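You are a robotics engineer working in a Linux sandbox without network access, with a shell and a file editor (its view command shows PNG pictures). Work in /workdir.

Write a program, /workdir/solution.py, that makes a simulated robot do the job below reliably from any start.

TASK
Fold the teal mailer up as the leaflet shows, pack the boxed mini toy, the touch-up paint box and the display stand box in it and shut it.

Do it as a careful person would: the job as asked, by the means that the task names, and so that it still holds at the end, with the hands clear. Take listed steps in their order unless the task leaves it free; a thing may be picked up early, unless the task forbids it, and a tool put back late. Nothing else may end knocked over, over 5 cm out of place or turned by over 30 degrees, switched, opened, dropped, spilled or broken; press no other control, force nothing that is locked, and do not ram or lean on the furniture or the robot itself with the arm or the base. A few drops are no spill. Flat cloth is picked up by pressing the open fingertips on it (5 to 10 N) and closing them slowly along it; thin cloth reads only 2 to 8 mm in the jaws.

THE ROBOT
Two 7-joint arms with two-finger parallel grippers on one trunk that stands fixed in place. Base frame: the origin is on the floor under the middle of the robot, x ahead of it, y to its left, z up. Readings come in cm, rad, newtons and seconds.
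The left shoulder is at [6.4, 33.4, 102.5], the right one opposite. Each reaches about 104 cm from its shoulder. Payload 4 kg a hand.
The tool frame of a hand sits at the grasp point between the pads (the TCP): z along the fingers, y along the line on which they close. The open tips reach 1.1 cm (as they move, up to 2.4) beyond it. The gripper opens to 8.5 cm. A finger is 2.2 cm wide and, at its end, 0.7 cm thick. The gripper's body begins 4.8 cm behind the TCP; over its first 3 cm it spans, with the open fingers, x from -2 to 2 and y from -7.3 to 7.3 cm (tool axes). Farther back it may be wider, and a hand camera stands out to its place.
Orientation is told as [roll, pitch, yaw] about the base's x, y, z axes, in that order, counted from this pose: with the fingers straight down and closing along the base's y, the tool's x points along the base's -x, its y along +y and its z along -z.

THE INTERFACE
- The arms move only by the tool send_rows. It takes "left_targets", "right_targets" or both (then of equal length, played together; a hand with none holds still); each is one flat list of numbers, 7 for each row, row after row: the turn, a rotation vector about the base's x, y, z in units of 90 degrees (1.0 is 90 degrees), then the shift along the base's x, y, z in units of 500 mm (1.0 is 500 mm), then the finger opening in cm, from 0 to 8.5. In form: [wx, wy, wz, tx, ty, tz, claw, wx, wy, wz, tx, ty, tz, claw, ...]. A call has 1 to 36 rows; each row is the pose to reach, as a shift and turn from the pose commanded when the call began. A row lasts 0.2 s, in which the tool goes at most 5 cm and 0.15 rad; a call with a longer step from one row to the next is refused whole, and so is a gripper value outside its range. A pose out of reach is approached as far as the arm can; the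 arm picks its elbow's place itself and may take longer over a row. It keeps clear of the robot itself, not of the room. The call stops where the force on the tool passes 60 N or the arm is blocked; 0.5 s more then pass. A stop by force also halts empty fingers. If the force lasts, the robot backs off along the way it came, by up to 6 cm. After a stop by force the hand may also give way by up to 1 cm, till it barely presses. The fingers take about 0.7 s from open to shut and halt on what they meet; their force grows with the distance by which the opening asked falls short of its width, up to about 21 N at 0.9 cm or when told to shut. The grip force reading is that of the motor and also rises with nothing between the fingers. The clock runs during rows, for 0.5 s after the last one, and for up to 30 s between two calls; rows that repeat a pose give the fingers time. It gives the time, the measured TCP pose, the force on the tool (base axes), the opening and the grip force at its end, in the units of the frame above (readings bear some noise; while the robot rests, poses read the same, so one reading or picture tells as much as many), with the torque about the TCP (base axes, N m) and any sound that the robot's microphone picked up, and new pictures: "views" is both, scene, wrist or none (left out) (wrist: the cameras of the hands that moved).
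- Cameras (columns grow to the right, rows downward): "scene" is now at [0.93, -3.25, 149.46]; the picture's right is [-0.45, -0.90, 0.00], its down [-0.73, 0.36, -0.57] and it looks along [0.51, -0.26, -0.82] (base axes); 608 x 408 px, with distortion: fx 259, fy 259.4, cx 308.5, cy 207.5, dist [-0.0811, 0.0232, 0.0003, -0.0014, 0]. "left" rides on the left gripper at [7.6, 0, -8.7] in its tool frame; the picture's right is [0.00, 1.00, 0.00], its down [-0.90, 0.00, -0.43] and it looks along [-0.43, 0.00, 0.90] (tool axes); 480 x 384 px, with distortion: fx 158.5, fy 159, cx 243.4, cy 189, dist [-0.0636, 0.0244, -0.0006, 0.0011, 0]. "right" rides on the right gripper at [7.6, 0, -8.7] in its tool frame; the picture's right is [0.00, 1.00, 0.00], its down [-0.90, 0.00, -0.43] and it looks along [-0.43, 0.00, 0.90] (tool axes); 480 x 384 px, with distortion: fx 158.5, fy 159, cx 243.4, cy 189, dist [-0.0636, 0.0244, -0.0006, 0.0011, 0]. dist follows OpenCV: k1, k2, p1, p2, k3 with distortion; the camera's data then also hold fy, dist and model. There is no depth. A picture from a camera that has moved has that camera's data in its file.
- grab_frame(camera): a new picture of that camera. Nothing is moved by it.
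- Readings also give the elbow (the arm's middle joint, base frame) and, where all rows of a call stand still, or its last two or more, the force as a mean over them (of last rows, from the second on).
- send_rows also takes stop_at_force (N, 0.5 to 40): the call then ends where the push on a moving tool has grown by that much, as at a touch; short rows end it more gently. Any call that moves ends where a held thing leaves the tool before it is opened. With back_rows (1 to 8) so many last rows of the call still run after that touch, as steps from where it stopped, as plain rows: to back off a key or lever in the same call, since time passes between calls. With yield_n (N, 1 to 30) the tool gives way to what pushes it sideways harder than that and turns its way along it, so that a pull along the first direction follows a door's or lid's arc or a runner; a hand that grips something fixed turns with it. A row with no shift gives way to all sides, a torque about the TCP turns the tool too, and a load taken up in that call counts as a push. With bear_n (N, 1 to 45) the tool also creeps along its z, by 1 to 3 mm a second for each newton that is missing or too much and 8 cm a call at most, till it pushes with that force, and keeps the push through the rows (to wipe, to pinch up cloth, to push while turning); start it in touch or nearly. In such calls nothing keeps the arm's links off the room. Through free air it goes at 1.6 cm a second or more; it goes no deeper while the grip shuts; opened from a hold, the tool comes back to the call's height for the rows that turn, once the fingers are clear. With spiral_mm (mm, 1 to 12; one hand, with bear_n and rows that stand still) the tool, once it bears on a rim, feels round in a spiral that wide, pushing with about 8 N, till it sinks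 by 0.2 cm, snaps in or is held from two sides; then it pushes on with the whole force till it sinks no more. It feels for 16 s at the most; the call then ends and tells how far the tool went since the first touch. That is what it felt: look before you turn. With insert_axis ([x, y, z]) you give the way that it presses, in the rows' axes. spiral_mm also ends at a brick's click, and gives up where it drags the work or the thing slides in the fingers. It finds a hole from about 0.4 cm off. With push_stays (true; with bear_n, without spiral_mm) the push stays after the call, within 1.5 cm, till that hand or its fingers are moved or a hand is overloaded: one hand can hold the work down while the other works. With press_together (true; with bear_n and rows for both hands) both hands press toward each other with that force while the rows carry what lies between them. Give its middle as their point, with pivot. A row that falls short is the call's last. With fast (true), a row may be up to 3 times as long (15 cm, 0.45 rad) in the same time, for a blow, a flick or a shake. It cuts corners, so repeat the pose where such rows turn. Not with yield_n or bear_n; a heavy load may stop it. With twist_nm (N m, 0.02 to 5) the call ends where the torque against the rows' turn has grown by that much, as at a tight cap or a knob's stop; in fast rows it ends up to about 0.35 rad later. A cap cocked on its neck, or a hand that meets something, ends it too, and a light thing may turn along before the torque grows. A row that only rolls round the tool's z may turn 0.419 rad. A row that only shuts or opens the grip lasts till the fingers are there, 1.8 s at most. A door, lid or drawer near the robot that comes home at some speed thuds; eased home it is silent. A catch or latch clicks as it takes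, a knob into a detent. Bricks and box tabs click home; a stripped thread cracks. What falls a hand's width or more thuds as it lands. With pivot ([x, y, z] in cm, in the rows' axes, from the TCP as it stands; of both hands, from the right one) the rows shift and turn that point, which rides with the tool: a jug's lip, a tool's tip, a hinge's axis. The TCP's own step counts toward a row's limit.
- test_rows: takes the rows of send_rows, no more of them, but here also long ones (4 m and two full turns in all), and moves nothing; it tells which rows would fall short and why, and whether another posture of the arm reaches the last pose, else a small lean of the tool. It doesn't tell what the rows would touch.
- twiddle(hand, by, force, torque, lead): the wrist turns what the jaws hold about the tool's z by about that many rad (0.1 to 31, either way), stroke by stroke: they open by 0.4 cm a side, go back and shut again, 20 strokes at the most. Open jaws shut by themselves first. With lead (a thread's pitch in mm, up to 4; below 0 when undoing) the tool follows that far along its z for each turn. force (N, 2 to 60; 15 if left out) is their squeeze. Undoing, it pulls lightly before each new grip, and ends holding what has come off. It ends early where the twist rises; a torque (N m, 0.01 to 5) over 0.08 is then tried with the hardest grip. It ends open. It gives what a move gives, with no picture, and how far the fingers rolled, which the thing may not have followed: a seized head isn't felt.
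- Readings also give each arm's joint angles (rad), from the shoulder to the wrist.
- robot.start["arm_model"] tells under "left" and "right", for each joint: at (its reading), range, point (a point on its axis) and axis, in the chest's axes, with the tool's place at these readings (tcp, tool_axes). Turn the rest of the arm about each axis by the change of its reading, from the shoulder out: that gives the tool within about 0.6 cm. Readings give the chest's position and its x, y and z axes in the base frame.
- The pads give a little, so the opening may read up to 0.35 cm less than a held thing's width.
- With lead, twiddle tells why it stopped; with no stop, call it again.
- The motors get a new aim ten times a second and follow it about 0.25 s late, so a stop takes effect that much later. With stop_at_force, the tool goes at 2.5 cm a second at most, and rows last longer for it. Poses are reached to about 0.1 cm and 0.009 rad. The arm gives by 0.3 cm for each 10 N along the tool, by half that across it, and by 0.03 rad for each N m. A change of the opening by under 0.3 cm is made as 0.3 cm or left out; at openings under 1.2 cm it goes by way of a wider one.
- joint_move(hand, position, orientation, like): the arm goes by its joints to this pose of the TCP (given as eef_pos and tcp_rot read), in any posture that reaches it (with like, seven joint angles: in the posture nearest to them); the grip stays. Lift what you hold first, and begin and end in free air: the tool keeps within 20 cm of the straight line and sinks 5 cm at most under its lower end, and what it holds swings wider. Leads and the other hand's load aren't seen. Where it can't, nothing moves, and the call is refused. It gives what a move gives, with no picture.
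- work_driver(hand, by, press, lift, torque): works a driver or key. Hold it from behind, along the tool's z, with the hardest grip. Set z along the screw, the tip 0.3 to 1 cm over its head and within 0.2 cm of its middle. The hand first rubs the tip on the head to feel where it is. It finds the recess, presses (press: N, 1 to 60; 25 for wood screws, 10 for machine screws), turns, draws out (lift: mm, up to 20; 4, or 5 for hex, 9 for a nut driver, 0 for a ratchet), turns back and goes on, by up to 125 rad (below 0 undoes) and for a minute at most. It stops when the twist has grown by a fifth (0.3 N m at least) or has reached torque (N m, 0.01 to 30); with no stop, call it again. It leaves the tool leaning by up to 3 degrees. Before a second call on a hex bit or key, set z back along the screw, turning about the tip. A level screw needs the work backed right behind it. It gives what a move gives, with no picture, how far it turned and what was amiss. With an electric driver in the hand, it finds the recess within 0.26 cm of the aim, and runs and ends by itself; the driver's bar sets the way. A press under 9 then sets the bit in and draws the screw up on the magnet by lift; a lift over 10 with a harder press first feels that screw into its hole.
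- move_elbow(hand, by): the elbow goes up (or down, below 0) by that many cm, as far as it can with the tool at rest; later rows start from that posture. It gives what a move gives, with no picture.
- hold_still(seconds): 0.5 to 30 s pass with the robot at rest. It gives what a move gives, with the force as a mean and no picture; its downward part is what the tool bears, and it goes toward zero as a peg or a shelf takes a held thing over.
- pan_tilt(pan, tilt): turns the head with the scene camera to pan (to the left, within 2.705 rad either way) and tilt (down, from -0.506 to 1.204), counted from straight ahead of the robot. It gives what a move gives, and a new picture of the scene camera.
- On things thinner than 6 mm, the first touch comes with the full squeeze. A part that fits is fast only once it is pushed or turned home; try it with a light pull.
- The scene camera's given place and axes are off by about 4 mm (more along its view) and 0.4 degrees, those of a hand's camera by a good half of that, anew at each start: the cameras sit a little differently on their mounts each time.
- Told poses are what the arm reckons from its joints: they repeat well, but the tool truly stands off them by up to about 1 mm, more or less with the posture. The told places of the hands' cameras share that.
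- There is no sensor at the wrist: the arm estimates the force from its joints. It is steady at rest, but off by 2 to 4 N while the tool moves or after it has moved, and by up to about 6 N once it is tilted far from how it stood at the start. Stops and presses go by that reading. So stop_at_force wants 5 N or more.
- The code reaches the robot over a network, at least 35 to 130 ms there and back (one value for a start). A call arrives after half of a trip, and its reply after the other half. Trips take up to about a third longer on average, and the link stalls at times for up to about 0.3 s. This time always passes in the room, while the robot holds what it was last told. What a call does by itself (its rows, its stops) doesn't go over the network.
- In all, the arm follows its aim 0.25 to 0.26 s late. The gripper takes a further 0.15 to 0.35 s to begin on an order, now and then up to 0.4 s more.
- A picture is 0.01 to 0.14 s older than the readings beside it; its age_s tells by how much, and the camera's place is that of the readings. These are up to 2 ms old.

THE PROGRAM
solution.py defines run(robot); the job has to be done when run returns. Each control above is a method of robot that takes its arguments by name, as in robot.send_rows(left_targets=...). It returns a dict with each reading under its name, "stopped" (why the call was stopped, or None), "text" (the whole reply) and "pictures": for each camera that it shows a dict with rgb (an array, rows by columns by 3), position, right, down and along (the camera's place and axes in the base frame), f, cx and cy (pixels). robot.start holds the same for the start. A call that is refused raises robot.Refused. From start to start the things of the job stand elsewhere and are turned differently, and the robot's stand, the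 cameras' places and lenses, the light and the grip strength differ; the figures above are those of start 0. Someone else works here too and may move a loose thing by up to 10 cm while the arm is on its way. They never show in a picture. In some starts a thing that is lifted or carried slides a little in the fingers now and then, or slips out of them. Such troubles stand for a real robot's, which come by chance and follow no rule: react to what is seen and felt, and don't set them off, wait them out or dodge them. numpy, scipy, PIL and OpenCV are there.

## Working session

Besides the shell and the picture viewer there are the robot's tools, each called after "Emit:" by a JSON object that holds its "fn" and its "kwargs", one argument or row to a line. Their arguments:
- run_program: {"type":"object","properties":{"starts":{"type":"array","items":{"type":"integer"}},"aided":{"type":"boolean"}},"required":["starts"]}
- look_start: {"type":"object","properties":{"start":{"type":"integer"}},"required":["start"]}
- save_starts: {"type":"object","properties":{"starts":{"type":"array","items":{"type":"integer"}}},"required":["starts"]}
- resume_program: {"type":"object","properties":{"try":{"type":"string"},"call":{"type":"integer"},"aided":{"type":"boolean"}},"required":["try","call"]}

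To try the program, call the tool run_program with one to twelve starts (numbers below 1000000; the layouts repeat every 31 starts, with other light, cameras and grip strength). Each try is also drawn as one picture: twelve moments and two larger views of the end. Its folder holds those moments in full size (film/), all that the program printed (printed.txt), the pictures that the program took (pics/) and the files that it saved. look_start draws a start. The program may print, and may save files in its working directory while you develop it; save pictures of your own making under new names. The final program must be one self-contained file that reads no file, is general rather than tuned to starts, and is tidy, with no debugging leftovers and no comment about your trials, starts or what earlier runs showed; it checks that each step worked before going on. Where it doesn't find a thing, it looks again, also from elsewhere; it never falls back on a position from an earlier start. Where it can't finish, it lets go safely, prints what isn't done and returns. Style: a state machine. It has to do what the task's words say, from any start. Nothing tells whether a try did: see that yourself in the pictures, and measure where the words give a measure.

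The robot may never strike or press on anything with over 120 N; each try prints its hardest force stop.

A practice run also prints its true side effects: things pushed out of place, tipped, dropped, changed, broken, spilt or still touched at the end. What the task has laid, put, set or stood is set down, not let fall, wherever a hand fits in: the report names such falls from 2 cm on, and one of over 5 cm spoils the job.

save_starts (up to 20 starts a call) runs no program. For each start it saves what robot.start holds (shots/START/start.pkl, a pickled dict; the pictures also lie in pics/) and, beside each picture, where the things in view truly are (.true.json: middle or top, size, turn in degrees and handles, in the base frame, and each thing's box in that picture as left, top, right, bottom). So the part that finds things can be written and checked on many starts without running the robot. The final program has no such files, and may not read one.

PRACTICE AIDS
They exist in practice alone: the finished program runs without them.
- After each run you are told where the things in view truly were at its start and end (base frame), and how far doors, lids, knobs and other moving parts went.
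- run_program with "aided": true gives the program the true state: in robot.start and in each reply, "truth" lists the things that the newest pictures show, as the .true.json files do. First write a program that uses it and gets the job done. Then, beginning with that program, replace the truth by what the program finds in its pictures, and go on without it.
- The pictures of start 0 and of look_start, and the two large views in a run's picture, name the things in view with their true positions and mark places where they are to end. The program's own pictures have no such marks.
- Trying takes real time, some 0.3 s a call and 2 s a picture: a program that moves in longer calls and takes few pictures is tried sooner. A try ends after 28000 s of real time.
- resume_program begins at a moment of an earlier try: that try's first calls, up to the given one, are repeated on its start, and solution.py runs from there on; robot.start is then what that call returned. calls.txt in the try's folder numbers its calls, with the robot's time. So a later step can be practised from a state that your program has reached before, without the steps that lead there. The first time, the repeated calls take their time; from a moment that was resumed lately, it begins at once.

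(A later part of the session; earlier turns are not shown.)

Emit:
{"fn": "run_program", "kwargs": {
  "starts": [112,98,104,105,106,111,93,94,95,96,101,114],
  "aided": true
}}

```text
start 112: the program ran to its end; ended at 1403 s after 680 calls; force stops 0; side effects: none; picture: runs/069_start112/film.png
truly, at the start (base frame, cm): teal mailer middle [51.7, 31.3, 74.1], turned -16.0 degrees; boxed mini toy middle [38.9, 53.4, 75.3], turned -16.0 degrees; teal mailer inside top [51.8, 31.7, 74.3], turned -16.0 degrees; touch-up paint box middle [79.0, 39.9, 74.9], turned 104.0 degrees; display stand box middle [82.3, 63.3, 74.8], turned -123.0 degrees; mailer leaflet middle [55.6, 71.6, 88.2], turned 1.0 degrees; teal mailer left front ear middle [37.9, 25.7, 74.1], turned to -0.0 degrees (shut 90.0, open 0.0); teal mailer left lid wing middle [46.6, 52.0, 74.1], turned to 0.0 degrees (shut 90.0, open 0.0); teal mailer front wall middle [49.1, 22.4, 74.1], turned to 0.0 degrees (shut 90.0, open 0.0); teal mailer left back ear middle [42.9, 43.4, 74.1], turned to 0.0 degrees (shut 90.0, open 0.0); teal mailer lid middle [56.7, 49.1, 74.1], turned to -0.0 degrees (shut 90.0, open 0.0); teal mailer tuck flap middle [59.1, 57.5, 74.1], turned to -0.0 degrees (shut 90.0, open 0.0); teal mailer back wall middle [54.2, 40.3, 74.1], turned to -0.0 degrees (shut 90.0, open 0.0); teal mailer right front ear middle [60.5, 19.3, 74.1], turned to -0.0 degrees (shut 90.0, open 0.0); teal mailer left outer wall middle [39.7, 34.7, 74.1], turned to 0.0 degrees (shut 90.0, open 0.0); teal mailer left wall top middle [36.3, 35.7, 74.1], turned to 0.0 degrees (shut 90.0, open 0.0)
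truly, at the end (base frame, cm): teal mailer right wall top middle [39.3, 19.9, 80.4], turned to 93.6 degrees (shut 90.0, open 0.0); teal mailer front wall middle [37.4, 30.7, 77.3], turned to 89.2 degrees (shut 90.0, open 0.0); teal mailer tuck flap middle [37.7, 30.5, 77.2], turned to 88.6 degrees (shut 90.0, open 0.0); teal mailer right lid wing middle [39.6, 20.6, 77.9], turned to 88.9 degrees (shut 90.0, open 0.0); teal mailer right outer wall middle [39.1, 19.6, 77.3], turned to 89.6 degrees (shut 90.0, open 0.0); teal mailer right inner wall middle [39.4, 20.2, 77.3], turned to 85.8 degrees (shut 90.0, open 0.0); teal mailer back wall middle [48.6, 25.5, 77.3], turned to 91.2 degrees (shut 90.0, open 0.0); teal mailer left wall top middle [46.8, 36.3, 80.4], turned to 93.9 degrees (shut 90.0, open 0.0); teal mailer left lid wing middle [46.5, 35.6, 77.9], turned to 89.0 degrees (shut 90.0, open 0.0); teal mailer lid middle [43.1, 28.1, 80.2], turned to 91.0 degrees (shut 90.0, open 0.0); teal mailer left outer wall middle [46.9, 36.6, 77.3], turned to 89.6 degrees (shut 90.0, open 0.0); teal mailer left inner wall middle [46.6, 35.9, 77.3], turned to 85.5 degrees (shut 90.0, open 0.0); mailer leaflet middle [55.6, 71.6, 88.2], turned 1.0 degrees; door lever middle [3.9, 82.2, 102.1], turned to -0.0 degrees (shut 0.0, open 40.0)
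truly, parts that move: teal mailer left front ear turns from 90 (shut) to 0 (open) degrees: -0 at the start, -14.2 to 142.3 on the way, 89.5 at the end; teal mailer left lid wing turns from 90 (shut) to 0 (open) degrees: 0 at the start, 0 to 141.5 on the way, 89 at the end; teal mailer front wall turns from 90 (shut) to 0 (open) degrees: 0 at the start, 0 to 141.7 on the way, 89.2 at the end; teal mailer left back ear turns from 90 (shut) to 0 (open) degrees: 0 at the start, -64.9 to 143.5 on the way, 89.5 at the end; teal mailer lid turns from 90 (shut) to 0 (open) degrees: -0 at the start, -4.6 to 91 on the way, 91 at the end; teal mailer tuck flap turns from 90 (shut) to 0 (open) degrees: -0 at the start, -0 to 110.7 on the way, 88.6 at the end; teal mailer back wall turns from 90 (shut) to 0 (open) degrees: -0 at the start, -0 to 158.2 on the way, 91.2 at the end; teal mailer right front ear turns from 90 (shut) to 0 (open) degrees: -0 at the start, -14.2 to 144.6 on the way, 89.5 at the end
lid place: the mailer does not look as it should
recovering: the mailer does not look as it should
wings: the mailer does not look as it should
recovering: the mailer does not look as it should
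wings: the mailer does not look as it should
recovering: the mailer does not look as it should
flap: the mailer does not look as it should
recovering: the mailer does not look as it should
The mailer is folded, packed and shut.

start 98: the program ran to its end; ended at 1020 s after 482 calls; force stops 0; side effects: none; picture: runs/069_start98/film.png
truly, at the start (base frame, cm): teal mailer middle [57.5, -13.7, 74.1], turned -84.0 degrees; boxed mini toy middle [67.0, 12.6, 75.3], turned -14.0 degrees; teal mailer inside top [57.9, -13.7, 74.3], turned -84.0 degrees; touch-up paint box middle [86.7, -25.9, 74.9], turned -122.0 degrees; display stand box middle [96.4, -22.0, 74.8], turned 49.0 degrees; teal mailer right inner wall middle [59.6, -33.0, 74.1], turned to 0.0 degrees (shut 90.0, open 0.0); teal mailer right wall top middle [59.3, -29.6, 74.1], turned to 0.0 degrees (shut 90.0, open 0.0); teal mailer right front ear middle [49.7, -26.4, 74.1], turned to -0.0 degrees (shut 90.0, open 0.0); teal mailer right outer wall middle [58.9, -26.2, 74.1], turned to 0.0 degrees (shut 90.0, open 0.0); teal mailer left inner wall middle [55.4, 5.6, 74.1], turned to 0.0 degrees (shut 90.0, open 0.0); teal mailer left front ear middle [47.2, -3.0, 74.1], turned to -0.0 degrees (shut 90.0, open 0.0); teal mailer left wall top middle [55.8, 2.2, 74.1], turned to 0.0 degrees (shut 90.0, open 0.0); teal mailer left outer wall middle [56.2, -1.3, 74.1], turned to 0.0 degrees (shut 90.0, open 0.0); teal mailer right back ear middle [67.9, -24.4, 74.1], turned to 0.0 degrees (shut 90.0, open 0.0); teal mailer front wall middle [48.3, -14.7, 74.1], turned to 0.0 degrees (shut 90.0, open 0.0); teal mailer left back ear middle [65.4, -1.1, 74.1], turned to 0.0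 degrees (shut 90.0, open 0.0)
truly, at the end (base frame, cm): teal mailer left wall top middle [50.9, -3.0, 80.4], turned to 93.8 degrees (shut 90.0, open 0.0); teal mailer right wall top middle [55.3, -20.5, 80.5], turned to 89.6 degrees (shut 90.0, open 0.0); teal mailer left outer wall middle [50.8, -2.7, 77.3], turned to 89.6 degrees (shut 90.0, open 0.0); teal mailer left lid wing middle [51.1, -3.7, 77.9], turned to 88.5 degrees (shut 90.0, open 0.0); teal mailer left inner wall middle [51.0, -3.3, 77.3], turned to 86.1 degrees (shut 90.0, open 0.0); teal mailer right outer wall middle [55.3, -20.8, 77.3], turned to 89.6 degrees (shut 90.0, open 0.0); teal mailer right lid wing middle [55.1, -19.7, 77.9], turned to 89.1 degrees (shut 90.0, open 0.0); teal mailer right inner wall middle [55.2, -20.1, 77.4], turned to 89.7 degrees (shut 90.0, open 0.0); teal mailer front wall middle [47.1, -13.2, 77.3], turned to 89.2 degrees (shut 90.0, open 0.0); teal mailer lid middle [53.1, -11.7, 80.2], turned to 91.0 degrees (shut 90.0, open 0.0); teal mailer back wall middle [59.0, -10.3, 77.3], turned to 91.2 degrees (shut 90.0, open 0.0); mailer leaflet middle [87.2, 14.4, 88.2], turned -45.0 degrees; light switch rocker middle [87.2, 23.6, 119.3], turned to 7.0 degrees (shut -7.0, open 7.0)
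truly, parts that move: teal mailer right inner wall turns from 90 (shut) to 0 (open) degrees: 0 at the start, 0 to 106.6 on the way, 89.7 at the end; teal mailer right wall top turns from 90 (shut) to 0 (open) degrees: 0 at the start, -0.5 to 95.5 on the way, 89.6 at the end; teal mailer right front ear turns from 90 (shut) to 0 (open) degrees: -0 at the start, -19.7 to 147.7 on the way, 89.5 at the end; teal mailer right outer wall turns from 90 (shut) to 0 (open) degrees: 0 at the start, -0.6 to 90.3 on the way, 89.6 at the end; teal mailer left inner wall turns from 90 (shut) to 0 (open) degrees: 0 at the start, 0 to 109.5 on the way, 86.1 at the end; teal mailer left front ear turns from 90 (shut) to 0 (open) degrees: -0 at the start, -19.7 to 150.3 on the way, 89.5 at the end; teal mailer left wall top turns from 90 (shut) to 0 (open) degrees: 0 at the start, -0.5 to 94.3 on the way, 93.8 at the end; teal mailer left outer wall turns from 90 (shut) to 0 (open) degrees: 0 at the start, 0 to 90.4 on the way, 89.6 at the end
The mailer is folded, packed and shut.

start 104: the program ran to its end; ended at 1192 s after 543 calls; force stops 1, the hardest at 65 N; side effects: none; picture: runs/069_start104/film.png
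truly, at the start (base frame, cm): teal mailer middle [44.8, -46.8, 74.1], turned -102.0 degrees; boxed mini toy middle [63.2, -27.3, 75.3], turned -119.0 degrees; teal mailer inside top [45.2, -46.8, 74.3], turned -102.0 degrees; touch-up paint box middle [55.1, -70.1, 74.9], turned -132.0 degrees; display stand box middle [78.4, -65.7, 74.8], turned -155.0 degrees; teal mailer left inner wall middle [48.7, -27.7, 74.1], turned to 0.0 degrees (shut 90.0, open 0.0); teal mailer right back ear middle [51.4, -60.1, 74.1], turned to 0.0 degrees (shut 90.0, open 0.0); teal mailer right outer wall middle [42.3, -59.0, 74.1], turned to 0.0 degrees (shut 90.0, open 0.0); teal mailer left wall top middle [48.0, -31.1, 74.1], turned to 0.0 degrees (shut 90.0, open 0.0); teal mailer back wall middle [53.9, -48.6, 74.1], turned to -0.0 degrees (shut 90.0, open 0.0); teal mailer right wall top middle [41.6, -62.4, 74.1], turned to 0.0 degrees (shut 90.0, open 0.0); teal mailer right lid wing middle [60.9, -60.8, 74.1], turned to 0.0 degrees (shut 90.0, open 0.0); teal mailer right inner wall middle [40.9, -65.8, 74.1], turned to 0.0 degrees (shut 90.0, open 0.0); teal mailer lid middle [62.9, -50.5, 74.1], turned to -0.0 degrees (shut 90.0, open 0.0); teal mailer left outer wall middle [47.3, -34.5, 74.1], turned to 0.0 degrees (shut 90.0, open 0.0); teal mailer right front ear middle [33.5, -56.4, 74.1], turned to -0.0 degrees (shut 90.0, open 0.0)
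truly, at the end (base frame, cm): teal mailer middle [52.4, -31.4, 74.1], turned -69.0 degrees; boxed mini toy middle [52.6, -30.3, 75.6], turned 116.0 degrees; teal mailer inside top [52.8, -31.2, 74.3], turned -69.0 degrees; touch-up paint box middle [51.1, -25.9, 75.2], turned -76.0 degrees; display stand box middle [55.4, -35.1, 75.1], turned 112.0 degrees; teal mailer left lid wing middle [53.2, -22.0, 86.6], turned to 82.2 degrees (shut 90.0, open 0.0); teal mailer lid middle [58.4, -29.1, 86.4], turned to -0.7 degrees (shut 90.0, open 0.0); teal mailer tuck flap middle [56.3, -29.9, 93.9], turned to 59.0 degrees (shut 90.0, open 0.0); teal mailer left wall top middle [49.3, -22.9, 80.4], turned to 93.0 degrees (shut 90.0, open 0.0); teal mailer left outer wall middle [49.2, -22.6, 77.3], turned to 89.6 degrees (shut 90.0, open 0.0); teal mailer front wall middle [46.7, -33.5, 77.3], turned to 89.9 degrees (shut 90.0, open 0.0); teal mailer left inner wall middle [49.4, -23.3, 77.3], turned to 86.3 degrees (shut 90.0, open 0.0); teal mailer right wall top middle [55.6, -39.8, 80.4], turned to 94.5 degrees (shut 90.0, open 0.0); teal mailer back wall middle [58.2, -29.2, 77.3], turned to 89.4 degrees (shut 90.0, open 0.0); teal mailer right lid wing middle [59.5, -38.4, 86.6], turned to 67.6 degrees (shut 90.0, open 0.0); teal mailer right outer wall middle [55.7, -40.1, 77.3], turned to 89.6 degrees (shut 90.0, open 0.0)
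truly, parts that move: teal mailer left inner wall turns from 90 (shut) to 0 (open) degrees: 0 at the start, 0 to 100.8 on the way, 86.3 at the end; teal mailer right back ear turns from 90 (shut) to 0 (open) degrees: 0 at the start, -54.3 to 142.2 on the way, 89.5 at the end; teal mailer right outer wall turns from 90 (shut) to 0 (open) degrees: 0 at the start, 0 to 90.4 on the way, 89.6 at the end; teal mailer left wall top turns from 90 (shut) to 0 (open) degrees: 0 at the start, -0.4 to 96 on the way, 93 at the end; teal mailer back wall turns from 90 (shut) to 0 (open) degrees: -0 at the start, -0 to 155.2 on the way, 89.4 at the end; teal mailer right wall top turns from 90 (shut) to 0 (open) degrees: 0 at the start, -0.5 to 97.8 on the way, 94.5 at the end; teal mailer right lid wing turns from 90 (shut) to 0 (open) degrees: 0 at the start, 0 to 143.6 on the way, 67.6 at the end; teal mailer right inner wall turns from 90 (shut) to 0 (open) degrees: 0 at the start, 0 to 102.2 on the way, 84.9 at the end
lid place: the mailer has moved
lid place: the mailer has moved
flap: the flap is not in the fingers
shut: stopped in row 4 (right hand): the force on the tool passed its limit at 65 N (the readings are from after the stop); the commanded pose is now the measured one
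Not done: flap, shut, press home

start 105: the program ran to its end; ended at 1123 s after 500 calls; force stops 1, the hardest at 60 N; side effects: none; picture: runs/069_start105/film.png
truly, at the start (base frame, cm): teal mailer middle [36.9, -50.2, 74.1], turned -80.0 degrees; boxed mini toy middle [63.0, -27.8, 75.3], turned 145.0 degrees; teal mailer inside top [37.3, -50.1, 74.3], turned -80.0 degrees; touch-up paint box middle [57.2, -70.9, 74.9], turned 117.0 degrees; display stand box middle [72.3, -71.9, 74.8], turned 162.0 degrees; teal mailer right back ear middle [48.1, -60.1, 74.1], turned to 0.0 degrees (shut 90.0, open 0.0); teal mailer right outer wall middle [39.2, -62.5, 74.1], turned to 0.0 degrees (shut 90.0, open 0.0); teal mailer right wall top middle [39.8, -65.9, 74.1], turned to 0.0 degrees (shut 90.0, open 0.0); teal mailer right inner wall middle [40.4, -69.3, 74.1], turned to 0.0 degrees (shut 90.0, open 0.0); teal mailer back wall middle [46.1, -48.5, 74.1], turned to -0.0 degrees (shut 90.0, open 0.0); teal mailer right lid wing middle [57.1, -57.2, 74.1], turned to 0.0 degrees (shut 90.0, open 0.0); teal mailer right front ear middle [30.0, -63.4, 74.1], turned to -0.0 degrees (shut 90.0, open 0.0); teal mailer lid middle [55.1, -46.9, 74.1], turned to -0.0 degrees (shut 90.0, open 0.0); teal mailer front wall middle [27.8, -51.9, 74.1], turned to 0.0 degrees (shut 90.0, open 0.0); teal mailer left back ear middle [43.8, -37.0, 74.1], turned to 0.0 degrees (shut 90.0, open 0.0); teal mailer tuck flap middle [63.7, -45.3, 74.1], turned to -0.0 degrees (shut 90.0, open 0.0)
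truly, at the end (base frame, cm): teal mailer right wall top middle [31.1, -41.9, 80.4], turned to 94.0 degrees (shut 90.0, open 0.0); teal mailer left wall top middle [44.7, -30.1, 80.4], turned to 93.8 degrees (shut 90.0, open 0.0); teal mailer right outer wall middle [30.9, -42.1, 77.3], turned to 89.6 degrees (shut 90.0, open 0.0); teal mailer left outer wall middle [45.0, -29.9, 77.3], turned to 89.6 degrees (shut 90.0, open 0.0); teal mailer right lid wing middle [31.7, -41.4, 77.9], turned to 89.0 degrees (shut 90.0, open 0.0); teal mailer left lid wing middle [44.2, -30.6, 77.9], turned to 89.0 degrees (shut 90.0, open 0.0); teal mailer right inner wall middle [31.4, -41.6, 77.3], turned to 85.4 degrees (shut 90.0, open 0.0); teal mailer left inner wall middle [44.5, -30.3, 77.3], turned to 85.6 degrees (shut 90.0, open 0.0); teal mailer lid middle [37.9, -36.0, 80.2], turned to 91.0 degrees (shut 90.0, open 0.0); teal mailer front wall middle [33.9, -31.3, 77.3], turned to 89.2 degrees (shut 90.0, open 0.0); teal mailer tuck flap middle [34.1, -31.5, 77.2], turned to 88.6 degrees (shut 90.0, open 0.0); teal mailer back wall middle [41.9, -40.6, 77.3], turned to 91.2 degrees (shut 90.0, open 0.0); mailer leaflet middle [81.1, -45.6, 88.2], turned -90.0 degrees
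truly, parts that move: teal mailer right back ear turns from 90 (shut) to 0 (open) degrees: 0 at the start, -54.2 to 140.9 on the way, 89.5 at the end; teal mailer right outer wall turns from 90 (shut) to 0 (open) degrees: 0 at the start, -0.1 to 90 on the way, 89.6 at the end; teal mailer right wall top turns from 90 (shut) to 0 (open) degrees: 0 at the start, -0.5 to 96.7 on the way, 94 at the end; teal mailer right inner wall turns from 90 (shut) to 0 (open) degrees: 0 at the start, 0 to 101.9 on the way, 85.4 at the end; teal mailer back wall turns from 90 (shut) to 0 (open) degrees: -0 at the start, -0 to 155.2 on the way, 91.2 at the end; teal mailer right lid wing turns from 90 (shut) to 0 (open) degrees: 0 at the start, 0 to 142.3 on the way, 89 at the end; teal mailer right front ear turns from 90 (shut) to 0 (open) degrees: -0 at the start, -1.1 to 145.3 on the way, 89.5 at the end; teal mailer lid turns from 90 (shut) to 0 (open) degrees: -0 at the start, -3.7 to 91 on the way, 91 at the end
flap: a hand fell short of its goal
shut: stopped in row 7 (right hand): the force on the tool passed its limit at 60 N (the readings are from after the stop); the commanded pose is now the measured one
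shut: a hand fell short of its goal
recovering: a hand fell short of its goal
shut: a hand fell short of its goal
recovering: a hand fell short of its goal
shut: a hand fell short of its goal
recovering: a hand fell short of its goal
The mailer is folded, packed and shut.

start 106: the program ran to its end; ended at 942 s after 457 calls; force stops 0; side effects: none; picture: runs/069_start106/film.png
truly, at the start (base frame, cm): teal mailer middle [56.8, -7.8, 74.1], turned -44.0 degrees; boxed mini toy middle [53.8, 30.2, 75.3], turned -170.0 degrees; teal mailer inside top [57.0, -7.5, 74.3], turned -44.0 degrees; touch-up paint box middle [80.0, -8.4, 74.9], turned -113.0 degrees; display stand box middle [91.9, -12.6, 74.8], turned 61.0 degrees; teal mailer left lid wing middle [62.0, 12.9, 74.1], turned to 0.0 degrees (shut 90.0, open 0.0); teal mailer left back ear middle [54.6, 6.9, 74.1], turned to 0.0 degrees (shut 90.0, open 0.0); teal mailer left inner wall middle [42.8, 5.6, 74.1], turned to 0.0 degrees (shut 90.0, open 0.0); teal mailer front wall middle [50.3, -14.5, 74.1], turned to 0.0 degrees (shut 90.0, open 0.0); teal mailer left wall top middle [45.2, 3.3, 74.1], turned to 0.0 degrees (shut 90.0, open 0.0); teal mailer left front ear middle [41.9, -6.3, 74.1], turned to -0.0 degrees (shut 90.0, open 0.0); teal mailer left outer wall middle [47.7, 0.8, 74.1], turned to 0.0 degrees (shut 90.0, open 0.0); mailer leaflet middle [80.9, 27.5, 88.2], turned -46.0 degrees; teal mailer right front ear middle [58.9, -22.5, 74.1], turned to -0.0 degrees (shut 90.0, open 0.0); teal mailer lid middle [69.5, 5.5, 74.1], turned to -0.0 degrees (shut 90.0, open 0.0); teal mailer back wall middle [63.2, -1.1, 74.1], turned to -0.0 degrees (shut 90.0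, open 0.0)
truly, at the end (base frame, cm): teal mailer left wall top middle [51.2, 3.4, 80.4], turned to 94.2 degrees (shut 90.0, open 0.0); teal mailer right wall top middle [56.3, -13.9, 80.4], turned to 93.6 degrees (shut 90.0, open 0.0); teal mailer left outer wall middle [51.1, 3.7, 77.3], turned to 89.6 degrees (shut 90.0, open 0.0); teal mailer left lid wing middle [51.5, 2.7, 77.9], turned to 89.0 degrees (shut 90.0, open 0.0); teal mailer left inner wall middle [51.3, 3.1, 77.3], turned to 85.2 degrees (shut 90.0, open 0.0); teal mailer right outer wall middle [56.3, -14.2, 77.3], turned to 89.6 degrees (shut 90.0, open 0.0); teal mailer right lid wing middle [56.1, -13.2, 77.9], turned to 89.0 degrees (shut 90.0, open 0.0); teal mailer right inner wall middle [56.1, -13.5, 77.3], turned to 85.7 degrees (shut 90.0, open 0.0); teal mailer front wall middle [47.8, -7.0, 77.3], turned to 89.2 degrees (shut 90.0, open 0.0); teal mailer lid middle [53.8, -5.2, 80.2], turned to 91.0 degrees (shut 90.0, open 0.0); teal mailer back wall middle [59.6, -3.6, 77.3], turned to 91.2 degrees (shut 90.0, open 0.0); mailer leaflet middle [80.9, 27.5, 88.2], turned -46.0 degrees; light switch rocker middle [83.7, 34.2, 119.3], turned to 7.0 degrees (shut -7.0, open 7.0)
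truly, parts that move: teal mailer left lid wing turns from 90 (shut) to 0 (open) degrees: 0 at the start, 0 to 143 on the way, 89 at the end; teal mailer left back ear turns from 90 (shut) to 0 (open) degrees: 0 at the start, -52.2 to 142.5 on the way, 89.5 at the end; teal mailer left inner wall turns from 90 (shut) to 0 (open) degrees: 0 at the start, 0 to 100.7 on the way, 85.2 at the end; teal mailer front wall turns from 90 (shut) to 0 (open) degrees: 0 at the start, 0 to 145.4 on the way, 89.2 at the end; teal mailer left wall top turns from 90 (shut) to 0 (open) degrees: 0 at the start, -0.5 to 94.2 on the way, 94.2 at the end; teal mailer left front ear turns from 90 (shut) to 0 (open) degrees: -0 at the start, -25.2 to 148.6 on the way, 89.5 at the end; teal mailer left outer wall turns from 90 (shut) to 0 (open) degrees: 0 at the start, 0 to 90.4 on the way, 89.6 at the end; teal mailer right front ear turns from 90 (shut) to 0 (open) degrees: -0 at the start, -25.2 to 150.2 on the way, 89.6 at the end
clear the way: the display stand box is not where it seemed to be
pack: the display stand box is not where it seemed to be
The mailer is folded, packed and shut.

start 111: the program ran to its end; ended at 1157 s after 654 calls; force stops 0; side effects: none; picture: runs/069_start111/film.png
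truly, at the start (base frame, cm): teal mailer middle [58.9, -0.2, 74.1], turned -26.0 degrees; boxed mini toy middle [48.3, 26.0, 75.3], turned 23.0 degrees; teal mailer inside top [59.1, 0.1, 74.3], turned -26.0 degrees; touch-up paint box middle [85.6, 6.9, 74.9], turned -122.0 degrees; display stand box middle [82.0, 0.5, 74.8], turned -121.0 degrees; teal mailer left lid wing middle [57.4, 21.0, 74.1], turned to 0.0 degrees (shut 90.0, open 0.0); teal mailer left back ear middle [52.3, 13.1, 74.1], turned to 0.0 degrees (shut 90.0, open 0.0); teal mailer left inner wall middle [41.4, 8.1, 74.1], turned to 0.0 degrees (shut 90.0, open 0.0); teal mailer left wall top middle [44.5, 6.7, 74.1], turned to 0.0 degrees (shut 90.0, open 0.0); teal mailer left outer wall middle [47.7, 5.2, 74.1], turned to 0.0 degrees (shut 90.0, open 0.0); teal mailer left front ear middle [44.4, -3.4, 74.1], turned to -0.0 degrees (shut 90.0, open 0.0); teal mailer lid middle [66.9, 16.4, 74.1], turned to -0.0 degrees (shut 90.0, open 0.0); teal mailer front wall middle [54.9, -8.6, 74.1], turned to 0.0 degrees (shut 90.0, open 0.0); teal mailer back wall middle [63.0, 8.2, 74.1], turned to -0.0 degrees (shut 90.0, open 0.0); teal mailer tuck flap middle [70.7, 24.3, 74.1], turned to -0.0 degrees (shut 90.0, open 0.0); teal mailer right front ear middle [65.6, -13.6, 74.1], turned to -0.0 degrees (shut 90.0, open 0.0)
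truly, at the end (base frame, cm): teal mailer middle [56.4, 4.2, 74.1], turned -69.0 degrees; boxed mini toy middle [49.5, 18.7, 75.3], turned -67.0 degrees; teal mailer inside top [56.7, 4.3, 74.3], turned -69.0 degrees; touch-up paint box middle [54.8, 8.9, 75.2], turned -69.0 degrees; display stand box middle [58.5, -0.3, 75.1], turned -65.0 degrees; teal mailer left lid wing middle [58.3, 16.2, 86.5], turned to 1.3 degrees (shut 90.0, open 0.0); teal mailer left wall top middle [53.1, 12.6, 80.4], turned to 94.1 degrees (shut 90.0, open 0.0); teal mailer right wall top middle [59.6, -4.3, 80.4], turned to 93.7 degrees (shut 90.0, open 0.0); teal mailer right lid wing middle [65.9, -3.5, 86.5], turned to 0.0 degrees (shut 90.0, open 0.0); teal mailer left outer wall middle [53.0, 12.9, 77.3], turned to 89.6 degrees (shut 90.0, open 0.0); teal mailer right outer wall middle [59.7, -4.6, 77.3], turned to 89.6 degrees (shut 90.0, open 0.0); teal mailer left inner wall middle [53.3, 12.2, 77.3], turned to 85.2 degrees (shut 90.0, open 0.0); teal mailer right inner wall middle [59.5, -3.9, 77.3], turned to 85.7 degrees (shut 90.0, open 0.0); teal mailer right back ear middle [62.8, -3.0, 77.2], turned to 89.5 degrees (shut 90.0, open 0.0); teal mailer tuck flap middle [62.1, 6.4, 95.2], turned to -0.0 degrees (shut 90.0, open 0.0); teal mailer lid middle [62.2, 6.4, 86.4], turned to 0.8 degrees (shut 90.0, open 0.0)
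truly, parts that move: teal mailer left lid wing turns from 90 (shut) to 0 (open) degrees: 0 at the start, 0 to 4.3 on the way, 1.3 at the end; teal mailer left back ear turns from 90 (shut) to 0 (open) degrees: 0 at the start, -59.3 to 144.5 on the way, 89.5 at the end; teal mailer left inner wall turns from 90 (shut) to 0 (open) degrees: 0 at the start, 0 to 107.8 on the way, 85.2 at the end; teal mailer left wall top turns from 90 (shut) to 0 (open) degrees: 0 at the start, -0.5 to 97.7 on the way, 94.1 at the end; teal mailer left outer wall turns from 90 (shut) to 0 (open) degrees: 0 at the start, 0 to 90.3 on the way, 89.6 at the end; teal mailer left front ear turns from 90 (shut) to 0 (open) degrees: -0 at the start, -22.8 to 148.4 on the way, 89.5 at the end; teal mailer lid turns from 90 (shut) to 0 (open) degrees: -0 at the start, -3.3 to 3.6 on the way, 0.8 at the end; teal mailer front wall turns from 90 (shut) to 0 (open) degrees: 0 at the start, 0 to 144.6 on the way, 89.9 at the end
pack: the mailer has moved
pack: the mailer has moved
pack: the mailer has moved
pack: the mailer has moved
pack: the mailer has moved
pack: the mailer has moved
pack: the mailer has moved
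pack: the mailer has moved
pack: the mailer has moved
pack: the mailer has moved
pack: the mailer has moved
pack: the mailer has moved
pack: the mailer has moved
Not done: pack, lid place, wings, flap, shut, press home

start 93: the program ran to its end; ended at 1394 s after 638 calls; force stops 0; side effects: none; picture: runs/069_start93/film.png
truly, at the start (base frame, cm): teal mailer middle [60.0, -27.0, 74.1], turned -29.0 degrees; boxed mini toy middle [52.9, 3.1, 75.3], turned 132.0 degrees; teal mailer inside top [60.2, -26.7, 74.3], turned -29.0 degrees; touch-up paint box middle [85.6, -38.0, 74.9], turned -147.0 degrees; display stand box middle [96.9, -29.0, 74.8], turned -135.0 degrees; teal mailer left front ear middle [45.3, -29.2, 74.1], turned to -0.0 degrees (shut 90.0, open 0.0); teal mailer left inner wall middle [43.1, -17.5, 74.1], turned to 0.0 degrees (shut 90.0, open 0.0); teal mailer front wall middle [55.4, -35.1, 74.1], turned to 0.0 degrees (shut 90.0, open 0.0); teal mailer left back ear middle [54.3, -13.3, 74.1], turned to 0.0 degrees (shut 90.0, open 0.0); teal mailer left wall top middle [46.1, -19.2, 74.1], turned to 0.0 degrees (shut 90.0, open 0.0); teal mailer left lid wing middle [59.9, -5.7, 74.1], turned to 0.0 degrees (shut 90.0, open 0.0); teal mailer left outer wall middle [49.1, -20.9, 74.1], turned to 0.0 degrees (shut 90.0, open 0.0); teal mailer right front ear middle [65.7, -40.8, 74.1], turned to -0.0 degrees (shut 90.0, open 0.0); teal mailer right outer wall middle [70.9, -33.2, 74.1], turned to 0.0 degrees (shut 90.0, open 0.0)
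truly, at the end (base frame, cm): teal mailer left wall top middle [51.4, -8.8, 80.4], turned to 93.6 degrees (shut 90.0, open 0.0); teal mailer right wall top middle [54.2, -26.7, 80.4], turned to 93.6 degrees (shut 90.0, open 0.0); teal mailer left outer wall middle [51.4, -8.5, 77.3], turned to 89.6 degrees (shut 90.0, open 0.0); teal mailer left lid wing middle [51.5, -9.6, 77.9], turned to 89.0 degrees (shut 90.0, open 0.0); teal mailer left inner wall middle [51.5, -9.2, 77.3], turned to 85.7 degrees (shut 90.0, open 0.0); teal mailer right outer wall middle [54.3, -27.0, 77.3], turned to 89.6 degrees (shut 90.0, open 0.0); teal mailer right lid wing middle [54.1, -25.9, 77.9], turned to 89.0 degrees (shut 90.0, open 0.0); teal mailer right inner wall middle [54.2, -26.3, 77.3], turned to 85.8 degrees (shut 90.0, open 0.0); teal mailer front wall middle [46.7, -18.7, 77.3], turned to 89.2 degrees (shut 90.0, open 0.0); teal mailer lid middle [52.8, -17.7, 80.2], turned to 90.7 degrees (shut 90.0, open 0.0); teal mailer back wall middle [58.8, -16.8, 77.3], turned to 91.2 degrees (shut 90.0, open 0.0); mailer leaflet middle [85.9, 7.9, 88.2], turned -46.0 degrees; light switch rocker middle [87.2, 16.5, 119.3], turned to 7.0 degrees (shut -7.0, open 7.0)
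truly, parts that move: teal mailer left front ear turns from 90 (shut) to 0 (open) degrees: -0 at the start, -20.8 to 147.2 on the way, 89.5 at the end; teal mailer left inner wall turns from 90 (shut) to 0 (open) degrees: 0 at the start, 0 to 108.7 on the way, 85.7 at the end; teal mailer front wall turns from 90 (shut) to 0 (open) degrees: 0 at the start, 0 to 143.9 on the way, 89.2 at the end; teal mailer left back ear turns from 90 (shut) to 0 (open) degrees: 0 at the start, -53.8 to 141.9 on the way, 89.5 at the end; teal mailer left wall top turns from 90 (shut) to 0 (open) degrees: 0 at the start, -0.5 to 97.3 on the way, 93.6 at the end; teal mailer left lid wing turns from 90 (shut) to 0 (open) degrees: 0 at the start, 0 to 140.6 on the way, 89 at the end; teal mailer left outer wall turns from 90 (shut) to 0 (open) degrees: 0 at the start, 0 to 90.4 on the way, 89.6 at the end; teal mailer right front ear turns from 90 (shut) to 0 (open) degrees: -0 at the start, -20.8 to 150.9 on the way, 89.6 at the end
clear the way: the display stand box is not where it seemed to be
The mailer is folded, packed and shut.

start 94: the program ran to its end; ended at 929 s after 442 calls; force stops 0; side effects: none; picture: runs/069_start94/film.png
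truly, at the start (base frame, cm): teal mailer middle [53.7, 1.0, 74.1], turned -31.0 degrees; boxed mini toy middle [56.6, 34.8, 75.3], turned 51.0 degrees; teal mailer inside top [53.9, 1.4, 74.3], turned -31.0 degrees; touch-up paint box middle [81.0, 3.5, 74.9], turned 146.0 degrees; display stand box middle [86.0, -4.8, 74.8], turned 8.0 degrees; teal mailer right front ear middle [59.1, -12.8, 74.1], turned to -0.0 degrees (shut 90.0, open 0.0); teal mailer front wall middle [49.0, -6.9, 74.1], turned to 0.0 degrees (shut 90.0, open 0.0); teal mailer left lid wing middle [54.1, 22.4, 74.1], turned to 0.0 degrees (shut 90.0, open 0.0); teal mailer left back ear middle [48.3, 14.9, 74.1], turned to 0.0 degrees (shut 90.0, open 0.0); teal mailer right outer wall middle [64.5, -5.3, 74.1], turned to 0.0 degrees (shut 90.0, open 0.0); teal mailer lid middle [63.1, 16.9, 74.1], turned to -0.0 degrees (shut 90.0, open 0.0); teal mailer right wall top middle [67.5, -7.1, 74.1], turned to 0.0 degrees (shut 90.0, open 0.0); teal mailer back wall middle [58.4, 9.0, 74.1], turned to -0.0 degrees (shut 90.0, open 0.0); teal mailer left outer wall middle [42.9, 7.4, 74.1], turned to 0.0 degrees (shut 90.0, open 0.0); teal mailer left wall top middle [39.9, 9.2, 74.1], turned to 0.0 degrees (shut 90.0, open 0.0); teal mailer left front ear middle [38.9, -0.9, 74.1], turned to -0.0 degrees (shut 90.0, open 0.0)
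truly, at the end (base frame, cm): teal mailer left wall top middle [52.3, 10.7, 80.5], turned to 89.6 degrees (shut 90.0, open 0.0); teal mailer right wall top middle [57.8, -6.5, 80.4], turned to 94.7 degrees (shut 90.0, open 0.0); teal mailer left outer wall middle [52.2, 11.0, 77.3], turned to 89.6 degrees (shut 90.0, open 0.0); teal mailer left lid wing middle [52.6, 9.9, 77.9], turned to 89.1 degrees (shut 90.0, open 0.0); teal mailer left inner wall middle [52.4, 10.3, 77.4], turned to 89.8 degrees (shut 90.0, open 0.0); teal mailer right outer wall middle [57.9, -6.8, 77.3], turned to 89.6 degrees (shut 90.0, open 0.0); teal mailer right lid wing middle [57.6, -5.8, 77.9], turned to 89.0 degrees (shut 90.0, open 0.0); teal mailer right inner wall middle [57.7, -6.2, 77.3], turned to 84.6 degrees (shut 90.0, open 0.0); teal mailer front wall middle [49.1, 0.2, 77.3], turned to 89.2 degrees (shut 90.0, open 0.0); teal mailer lid middle [55.1, 2.1, 80.2], turned to 91.0 degrees (shut 90.0, open 0.0); teal mailer back wall middle [60.8, 3.9, 77.3], turned to 91.2 degrees (shut 90.0, open 0.0); mailer leaflet middle [88.2, 27.2, 88.2], turned -45.0 degrees
truly, parts that move: teal mailer right front ear turns from 90 (shut) to 0 (open) degrees: -0 at the start, -24 to 147.2 on the way, 89.5 at the end; teal mailer front wall turns from 90 (shut) to 0 (open) degrees: 0 at the start, 0 to 145 on the way, 89.2 at the end; teal mailer left lid wing turns from 90 (shut) to 0 (open) degrees: 0 at the start, 0 to 141.8 on the way, 89.1 at the end; teal mailer left back ear turns from 90 (shut) to 0 (open) degrees: 0 at the start, -65 to 142.7 on the way, 89.5 at the end; teal mailer right outer wall turns from 90 (shut) to 0 (open) degrees: 0 at the start, 0 to 90.3 on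 the way, 89.6 at the end; teal mailer lid turns from 90 (shut) to 0 (open) degrees: -0 at the start, -4.7 to 91 on the way, 91 at the end; teal mailer right wall top turns from 90 (shut) to 0 (open) degrees: 0 at the start, -0.4 to 97.6 on the way, 94.7 at the end; teal mailer back wall turns from 90 (shut) to 0 (open) degrees: -0 at the start, -0 to 158.3 on the way, 91.2 at the end
The mailer is folded, packed and shut.

start 95: the program ran to its end; ended at 945 s after 453 calls; force stops 0; side effects: none; picture: runs/069_start95/film.png
truly, at the start (base frame, cm): teal mailer middle [58.3, -6.7, 74.1], turned -53.0 degrees; boxed mini toy middle [55.7, 23.8, 75.3], turned -139.0 degrees; teal mailer inside top [58.6, -6.4, 74.3], turned -53.0 degrees; touch-up paint box middle [82.2, -23.7, 74.9], turned 87.0 degrees; display stand box middle [91.8, -11.9, 74.8], turned -106.0 degrees; teal mailer left inner wall middle [46.5, 8.8, 74.1], turned to 0.0 degrees (shut 90.0, open 0.0); teal mailer left back ear middle [58.5, 8.2, 74.1], turned to 0.0 degrees (shut 90.0, open 0.0); teal mailer left wall top middle [48.6, 6.0, 74.1], turned to 0.0 degrees (shut 90.0, open 0.0); teal mailer left outer wall middle [50.7, 3.3, 74.1], turned to 0.0 degrees (shut 90.0, open 0.0); teal mailer left lid wing middle [66.6, 13.0, 74.1], turned to 0.0 degrees (shut 90.0, open 0.0); teal mailer left front ear middle [43.9, -2.9, 74.1], turned to -0.0 degrees (shut 90.0, open 0.0); teal mailer back wall middle [65.7, -1.0, 74.1], turned to -0.0 degrees (shut 90.0, open 0.0); teal mailer right front ear middle [58.2, -21.6, 74.1], turned to -0.0 degrees (shut 90.0, open 0.0); teal mailer front wall middle [51.0, -12.3, 74.1], turned to 0.0 degrees (shut 90.0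, open 0.0); teal mailer lid middle [73.0, 4.6, 74.1], turned to -0.0 degrees (shut 90.0, open 0.0); teal mailer right outer wall middle [65.9, -16.6, 74.1], turned to 0.0 degrees (shut 90.0, open 0.0)
truly, at the end (base frame, cm): teal mailer left wall top middle [49.2, 3.8, 80.4], turned to 93.8 degrees (shut 90.0, open 0.0); teal mailer right wall top middle [55.4, -13.1, 80.4], turned to 94.5 degrees (shut 90.0, open 0.0); teal mailer left outer wall middle [49.1, 4.1, 77.3], turned to 89.6 degrees (shut 90.0, open 0.0); teal mailer left lid wing middle [49.5, 3.1, 77.9], turned to 89.0 degrees (shut 90.0, open 0.0); teal mailer left inner wall middle [49.4, 3.4, 77.3], turned to 85.5 degrees (shut 90.0, open 0.0); teal mailer right outer wall middle [55.6, -13.4, 77.3], turned to 89.6 degrees (shut 90.0, open 0.0); teal mailer right lid wing middle [55.2, -12.4, 77.9], turned to 88.2 degrees (shut 90.0, open 0.0); teal mailer right inner wall middle [55.3, -12.8, 77.3], turned to 85.6 degrees (shut 90.0, open 0.0); teal mailer front wall middle [46.5, -6.8, 77.3], turned to 89.2 degrees (shut 90.0, open 0.0); teal mailer lid middle [52.4, -4.7, 80.2], turned to 91.0 degrees (shut 90.0, open 0.0); teal mailer back wall middle [58.1, -2.6, 77.3], turned to 91.2 degrees (shut 90.0, open 0.0); mailer leaflet middle [85.7, 22.8, 88.2], turned -44.0 degrees
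truly, parts that move: teal mailer left inner wall turns from 90 (shut) to 0 (open) degrees: 0 at the start, 0 to 109.2 on the way, 85.5 at the end; teal mailer left back ear turns from 90 (shut) to 0 (open) degrees: 0 at the start, -52.1 to 141.9 on the way, 89.5 at the end; teal mailer left wall top turns from 90 (shut) to 0 (open) degrees: 0 at the start, -0.5 to 94.7 on the way, 93.8 at the end; teal mailer left outer wall turns from 90 (shut) to 0 (open) degrees: 0 at the start, 0 to 90.4 on the way, 89.6 at the end; teal mailer left lid wing turns from 90 (shut) to 0 (open) degrees: 0 at the start, 0 to 143.2 on the way, 89 at the end; teal mailer left front ear turns from 90 (shut) to 0 (open) degrees: -0 at the start, -21.3 to 148.8 on the way, 89.5 at the end; teal mailer back wall turns from 90 (shut) to 0 (open) degrees: -0 at the start, -0 to 154.5 on the way, 91.2 at the end; teal mailer right front ear turns from 90 (shut) to 0 (open) degrees: -0 at the start, -21.3 to 145.6 on the way, 89.5 at the end
press home: the mailer has moved
The mailer is folded, packed and shut.

start 96: the program ran to its end; ended at 1023 s after 485 calls; force stops 0; side effects: none; picture: runs/069_start96/film.png
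truly, at the start (base frame, cm): teal mailer middle [55.7, -9.2, 74.1], turned -52.0 degrees; boxed mini toy middle [49.4, 18.5, 75.3], turned 152.0 degrees; teal mailer inside top [56.0, -9.0, 74.3], turned -52.0 degrees; touch-up paint box middle [89.2, -6.7, 74.9], turned -165.0 degrees; display stand box middle [80.3, -19.5, 74.8], turned 36.0 degrees; teal mailer left back ear middle [55.8, 5.7, 74.1], turned to 0.0 degrees (shut 90.0, open 0.0); teal mailer left inner wall middle [43.8, 6.2, 74.1], turned to 0.0 degrees (shut 90.0, open 0.0); teal mailer left lid wing middle [64.0, 10.5, 74.1], turned to 0.0 degrees (shut 90.0, open 0.0); teal mailer left wall top middle [45.9, 3.5, 74.1], turned to 0.0 degrees (shut 90.0, open 0.0); teal mailer left outer wall middle [48.1, 0.7, 74.1], turned to 0.0 degrees (shut 90.0, open 0.0); teal mailer right front ear middle [55.5, -24.1, 74.1], turned to -0.0 degrees (shut 90.0, open 0.0); teal mailer front wall middle [48.3, -14.8, 74.1], turned to 0.0 degrees (shut 90.0, open 0.0); teal mailer back wall middle [63.1, -3.5, 74.1], turned to -0.0 degrees (shut 90.0, open 0.0); teal mailer right outer wall middle [63.3, -19.1, 74.1], turned to 0.0 degrees (shut 90.0, open 0.0); teal mailer lid middle [70.3, 2.0, 74.1], turned to -0.0 degrees (shut 90.0, open 0.0); teal mailer right wall top middle [65.4, -21.9, 74.1], turned to 0.0 degrees (shut 90.0, open 0.0)
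truly, at the end (base frame, cm): teal mailer left wall top middle [51.3, 2.5, 80.4], turned to 94.1 degrees (shut 90.0, open 0.0); teal mailer right wall top middle [56.1, -14.9, 80.4], turned to 93.5 degrees (shut 90.0, open 0.0); teal mailer left outer wall middle [51.2, 2.8, 77.3], turned to 89.6 degrees (shut 90.0, open 0.0); teal mailer left lid wing middle [51.5, 1.8, 77.9], turned to 89.0 degrees (shut 90.0, open 0.0); teal mailer left inner wall middle [51.4, 2.1, 77.3], turned to 85.2 degrees (shut 90.0, open 0.0); teal mailer right outer wall middle [56.2, -15.2, 77.3], turned to 89.6 degrees (shut 90.0, open 0.0); teal mailer right lid wing middle [55.9, -14.1, 77.9], turned to 89.0 degrees (shut 90.0, open 0.0); teal mailer right inner wall middle [56.0, -14.5, 77.3], turned to 85.8 degrees (shut 90.0, open 0.0); teal mailer front wall middle [47.7, -7.8, 77.3], turned to 89.3 degrees (shut 90.0, open 0.0); teal mailer lid middle [53.7, -6.2, 80.2], turned to 91.1 degrees (shut 90.0, open 0.0); teal mailer back wall middle [59.6, -4.6, 77.3], turned to 91.1 degrees (shut 90.0, open 0.0); mailer leaflet middle [86.0, 21.5, 88.2], turned -45.0 degrees
truly, parts that move: teal mailer left back ear turns from 90 (shut) to 0 (open) degrees: 0 at the start, -52.1 to 142.2 on the way, 89.5 at the end; teal mailer left inner wall turns from 90 (shut) to 0 (open) degrees: 0 at the start, 0 to 101.9 on the way, 85.2 at the end; teal mailer left lid wing turns from 90 (shut) to 0 (open) degrees: 0 at the start, 0 to 143 on the way, 89 at the end; teal mailer left wall top turns from 90 (shut) to 0 (open) degrees: 0 at the start, -0.5 to 96.8 on the way, 94.1 at the end; teal mailer left outer wall turns from 90 (shut) to 0 (open) degrees: 0 at the start, 0 to 90.4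 on the way, 89.6 at the end; teal mailer right front ear turns from 90 (shut) to 0 (open) degrees: -0 at the start, -22 to 145.2 on the way, 89.5 at the end; teal mailer front wall turns from 90 (shut) to 0 (open) degrees: 0 at the start, 0 to 144.3 on the way, 89.3 at the end; teal mailer back wall turns from 90 (shut) to 0 (open) degrees: -0 at the start, -0 to 154.4 on the way, 91.1 at the end
The mailer is folded, packed and shut.

start 101: the program ran to its end; ended at 936 s after 455 calls; force stops 0; side effects: none; picture: runs/069_start101/film.png
truly, at the start (base frame, cm): teal mailer middle [55.3, -8.6, 74.1], turned -75.0 degrees; boxed mini toy middle [57.7, 24.3, 75.3], turned 82.0 degrees; teal mailer inside top [55.7, -8.5, 74.3], turned -75.0 degrees; touch-up paint box middle [89.9, -12.0, 74.9], turned -131.0 degrees; display stand box middle [94.2, -0.7, 74.8], turned -158.0 degrees; teal mailer right front ear middle [49.5, -22.4, 74.1], turned to -0.0 degrees (shut 90.0, open 0.0); teal mailer right wall top middle [59.4, -24.1, 74.1], turned to 0.0 degrees (shut 90.0, open 0.0); teal mailer right outer wall middle [58.5, -20.7, 74.1], turned to 0.0 degrees (shut 90.0, open 0.0); teal mailer right inner wall middle [60.3, -27.4, 74.1], turned to 0.0 degrees (shut 90.0, open 0.0); teal mailer left inner wall middle [50.2, 10.1, 74.1], turned to 0.0 degrees (shut 90.0, open 0.0); teal mailer front wall middle [46.3, -11.0, 74.1], turned to 0.0 degrees (shut 90.0, open 0.0); teal mailer left wall top middle [51.1, 6.8, 74.1], turned to 0.0 degrees (shut 90.0, open 0.0); teal mailer left outer wall middle [52.0, 3.4, 74.1], turned to 0.0 degrees (shut 90.0, open 0.0); teal mailer left front ear middle [43.4, 0.3, 74.1], turned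 to -0.0 degrees (shut 90.0, open 0.0); teal mailer right back ear middle [67.2, -17.6, 74.1], turned to 0.0 degrees (shut 90.0, open 0.0); teal mailer left back ear middle [61.1, 5.1, 74.1], turned to 0.0 degrees (shut 90.0, open 0.0)
truly, at the end (base frame, cm): teal mailer left wall top middle [50.5, 3.9, 80.4], turned to 93.6 degrees (shut 90.0, open 0.0); teal mailer right wall top middle [56.1, -13.2, 80.4], turned to 93.7 degrees (shut 90.0, open 0.0); teal mailer left outer wall middle [50.4, 4.2, 77.3], turned to 89.6 degrees (shut 90.0, open 0.0); teal mailer left lid wing middle [50.8, 3.2, 77.9], turned to 89.0 degrees (shut 90.0, open 0.0); teal mailer left inner wall middle [50.6, 3.6, 77.3], turned to 85.7 degrees (shut 90.0, open 0.0); teal mailer right outer wall middle [56.2, -13.5, 77.3], turned to 89.6 degrees (shut 90.0, open 0.0); teal mailer right lid wing middle [55.9, -12.5, 77.9], turned to 89.0 degrees (shut 90.0, open 0.0); teal mailer right inner wall middle [56.0, -12.9, 77.3], turned to 85.6 degrees (shut 90.0, open 0.0); teal mailer front wall middle [47.4, -6.6, 77.3], turned to 89.3 degrees (shut 90.0, open 0.0); teal mailer lid middle [53.3, -4.6, 80.2], turned to 91.1 degrees (shut 90.0, open 0.0); teal mailer back wall middle [59.1, -2.8, 77.3], turned to 91.1 degrees (shut 90.0, open 0.0); mailer leaflet middle [82.5, 25.1, 88.2], turned -45.0 degrees; light switch rocker middle [83.7, 34.2, 119.3], turned to 7.0 degrees (shut -7.0, open 7.0)
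truly, parts that move: teal mailer right front ear turns from 90 (shut) to 0 (open) degrees: -0 at the start, -10.3 to 148.4 on the way, 89.5 at the end; teal mailer right wall top turns from 90 (shut) to 0 (open) degrees: 0 at the start, -0.4 to 94.9 on the way, 93.7 at the end; teal mailer right outer wall turns from 90 (shut) to 0 (open) degrees: 0 at the start, -0.2 to 90.4 on the way, 89.6 at the end; teal mailer right inner wall turns from 90 (shut) to 0 (open) degrees: 0 at the start, 0 to 107.9 on the way, 85.6 at the end; teal mailer left inner wall turns from 90 (shut) to 0 (open) degrees: 0 at the start, 0 to 108.8 on the way, 85.7 at the end; teal mailer front wall turns from 90 (shut) to 0 (open) degrees: 0 at the start, 0 to 139.8 on the way, 89.3 at the end; teal mailer left wall top turns from 90 (shut) to 0 (open) degrees: 0 at the start, -0.5 to 94.1 on the way, 93.6 at the end; teal mailer left outer wall turns from 90 (shut) to 0 (open) degrees: 0 at the start, 0 to 90.3 on the way, 89.6 at the end
The mailer is folded, packed and shut.

start 114: the program ran to its end; ended at 793 s after 381 calls; force stops 0; side effects: none; picture: runs/069_start114/film.png
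truly, at the start (base frame, cm): teal mailer middle [55.5, 1.6, 74.1], turned -72.0 degrees; boxed mini toy middle [82.6, 28.8, 75.3], turned -33.0 degrees; teal mailer inside top [55.9, 1.7, 74.3], turned -72.0 degrees; touch-up paint box middle [80.9, -13.9, 74.9], turned -131.0 degrees; display stand box middle [72.6, -19.1, 74.8], turned 2.0 degrees; teal mailer left inner wall middle [49.6, 20.1, 74.1], turned to 0.0 degrees (shut 90.0, open 0.0); teal mailer left wall top middle [50.6, 16.8, 74.1], turned to 0.0 degrees (shut 90.0, open 0.0); teal mailer right front ear middle [50.4, -12.4, 74.1], turned to -0.0 degrees (shut 90.0, open 0.0); teal mailer left outer wall middle [51.7, 13.5, 74.1], turned to 0.0 degrees (shut 90.0, open 0.0); teal mailer right inner wall middle [61.4, -16.9, 74.1], turned to 0.0 degrees (shut 90.0, open 0.0); teal mailer right wall top middle [60.4, -13.6, 74.1], turned to 0.0 degrees (shut 90.0, open 0.0); teal mailer right outer wall middle [59.3, -10.3, 74.1], turned to 0.0 degrees (shut 90.0, open 0.0); teal mailer left back ear middle [60.7, 15.6, 74.1], turned to 0.0 degrees (shut 90.0, open 0.0); teal mailer left front ear middle [43.2, 10.0, 74.1], turned to -0.0 degrees (shut 90.0, open 0.0); teal mailer front wall middle [46.7, -1.2, 74.1], turned to 0.0 degrees (shut 90.0, open 0.0); teal mailer left lid wing middle [70.0, 17.3, 74.1], turned to 0.0 degrees (shut 90.0, open 0.0)
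truly, at the end (base frame, cm): teal mailer left wall top middle [50.3, 6.7, 80.4], turned to 93.6 degrees (shut 90.0, open 0.0); teal mailer right wall top middle [55.1, -10.7, 80.4], turned to 94.0 degrees (shut 90.0, open 0.0); teal mailer left outer wall middle [50.2, 7.0, 77.3], turned to 89.6 degrees (shut 90.0, open 0.0); teal mailer left lid wing middle [50.6, 6.0, 77.9], turned to 89.0 degrees (shut 90.0, open 0.0); teal mailer left inner wall middle [50.4, 6.3, 77.3], turned to 85.8 degrees (shut 90.0, open 0.0); teal mailer right outer wall middle [55.2, -11.0, 77.3], turned to 89.6 degrees (shut 90.0, open 0.0); teal mailer right lid wing middle [54.9, -9.9, 77.9], turned to 88.7 degrees (shut 90.0, open 0.0); teal mailer right inner wall middle [55.0, -10.3, 77.3], turned to 85.6 degrees (shut 90.0, open 0.0); teal mailer front wall middle [46.7, -3.6, 77.3], turned to 89.3 degrees (shut 90.0, open 0.0); teal mailer lid middle [52.7, -2.0, 80.2], turned to 91.1 degrees (shut 90.0, open 0.0); teal mailer back wall middle [58.6, -0.4, 77.3], turned to 91.0 degrees (shut 90.0, open 0.0)
truly, parts that move: teal mailer left inner wall turns from 90 (shut) to 0 (open) degrees: 0 at the start, 0 to 109.2 on the way, 85.8 at the end; teal mailer left wall top turns from 90 (shut) to 0 (open) degrees: 0 at the start, -0.6 to 94.1 on the way, 93.6 at the end; teal mailer right front ear turns from 90 (shut) to 0 (open) degrees: -0 at the start, -20.7 to 147.1 on the way, 89.5 at the end; teal mailer left outer wall turns from 90 (shut) to 0 (open) degrees: 0 at the start, 0 to 90.4 on the way, 89.6 at the end; teal mailer right inner wall turns from 90 (shut) to 0 (open) degrees: 0 at the start, 0 to 108.7 on the way, 85.6 at the end; teal mailer right wall top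 turns from 90 (shut) to 0 (open) degrees: 0 at the start, -0.4 to 94.9 on the way, 94 at the end; teal mailer right outer wall turns from 90 (shut) to 0 (open) degrees: 0 at the start, -0.6 to 90.4 on the way, 89.6 at the end; teal mailer left back ear turns from 90 (shut) to 0 (open) degrees: 0 at the start, -60.6 to 143.2 on the way, 89.5 at the end
press home: the mailer has moved
The mailer is folded, packed and shut.
```

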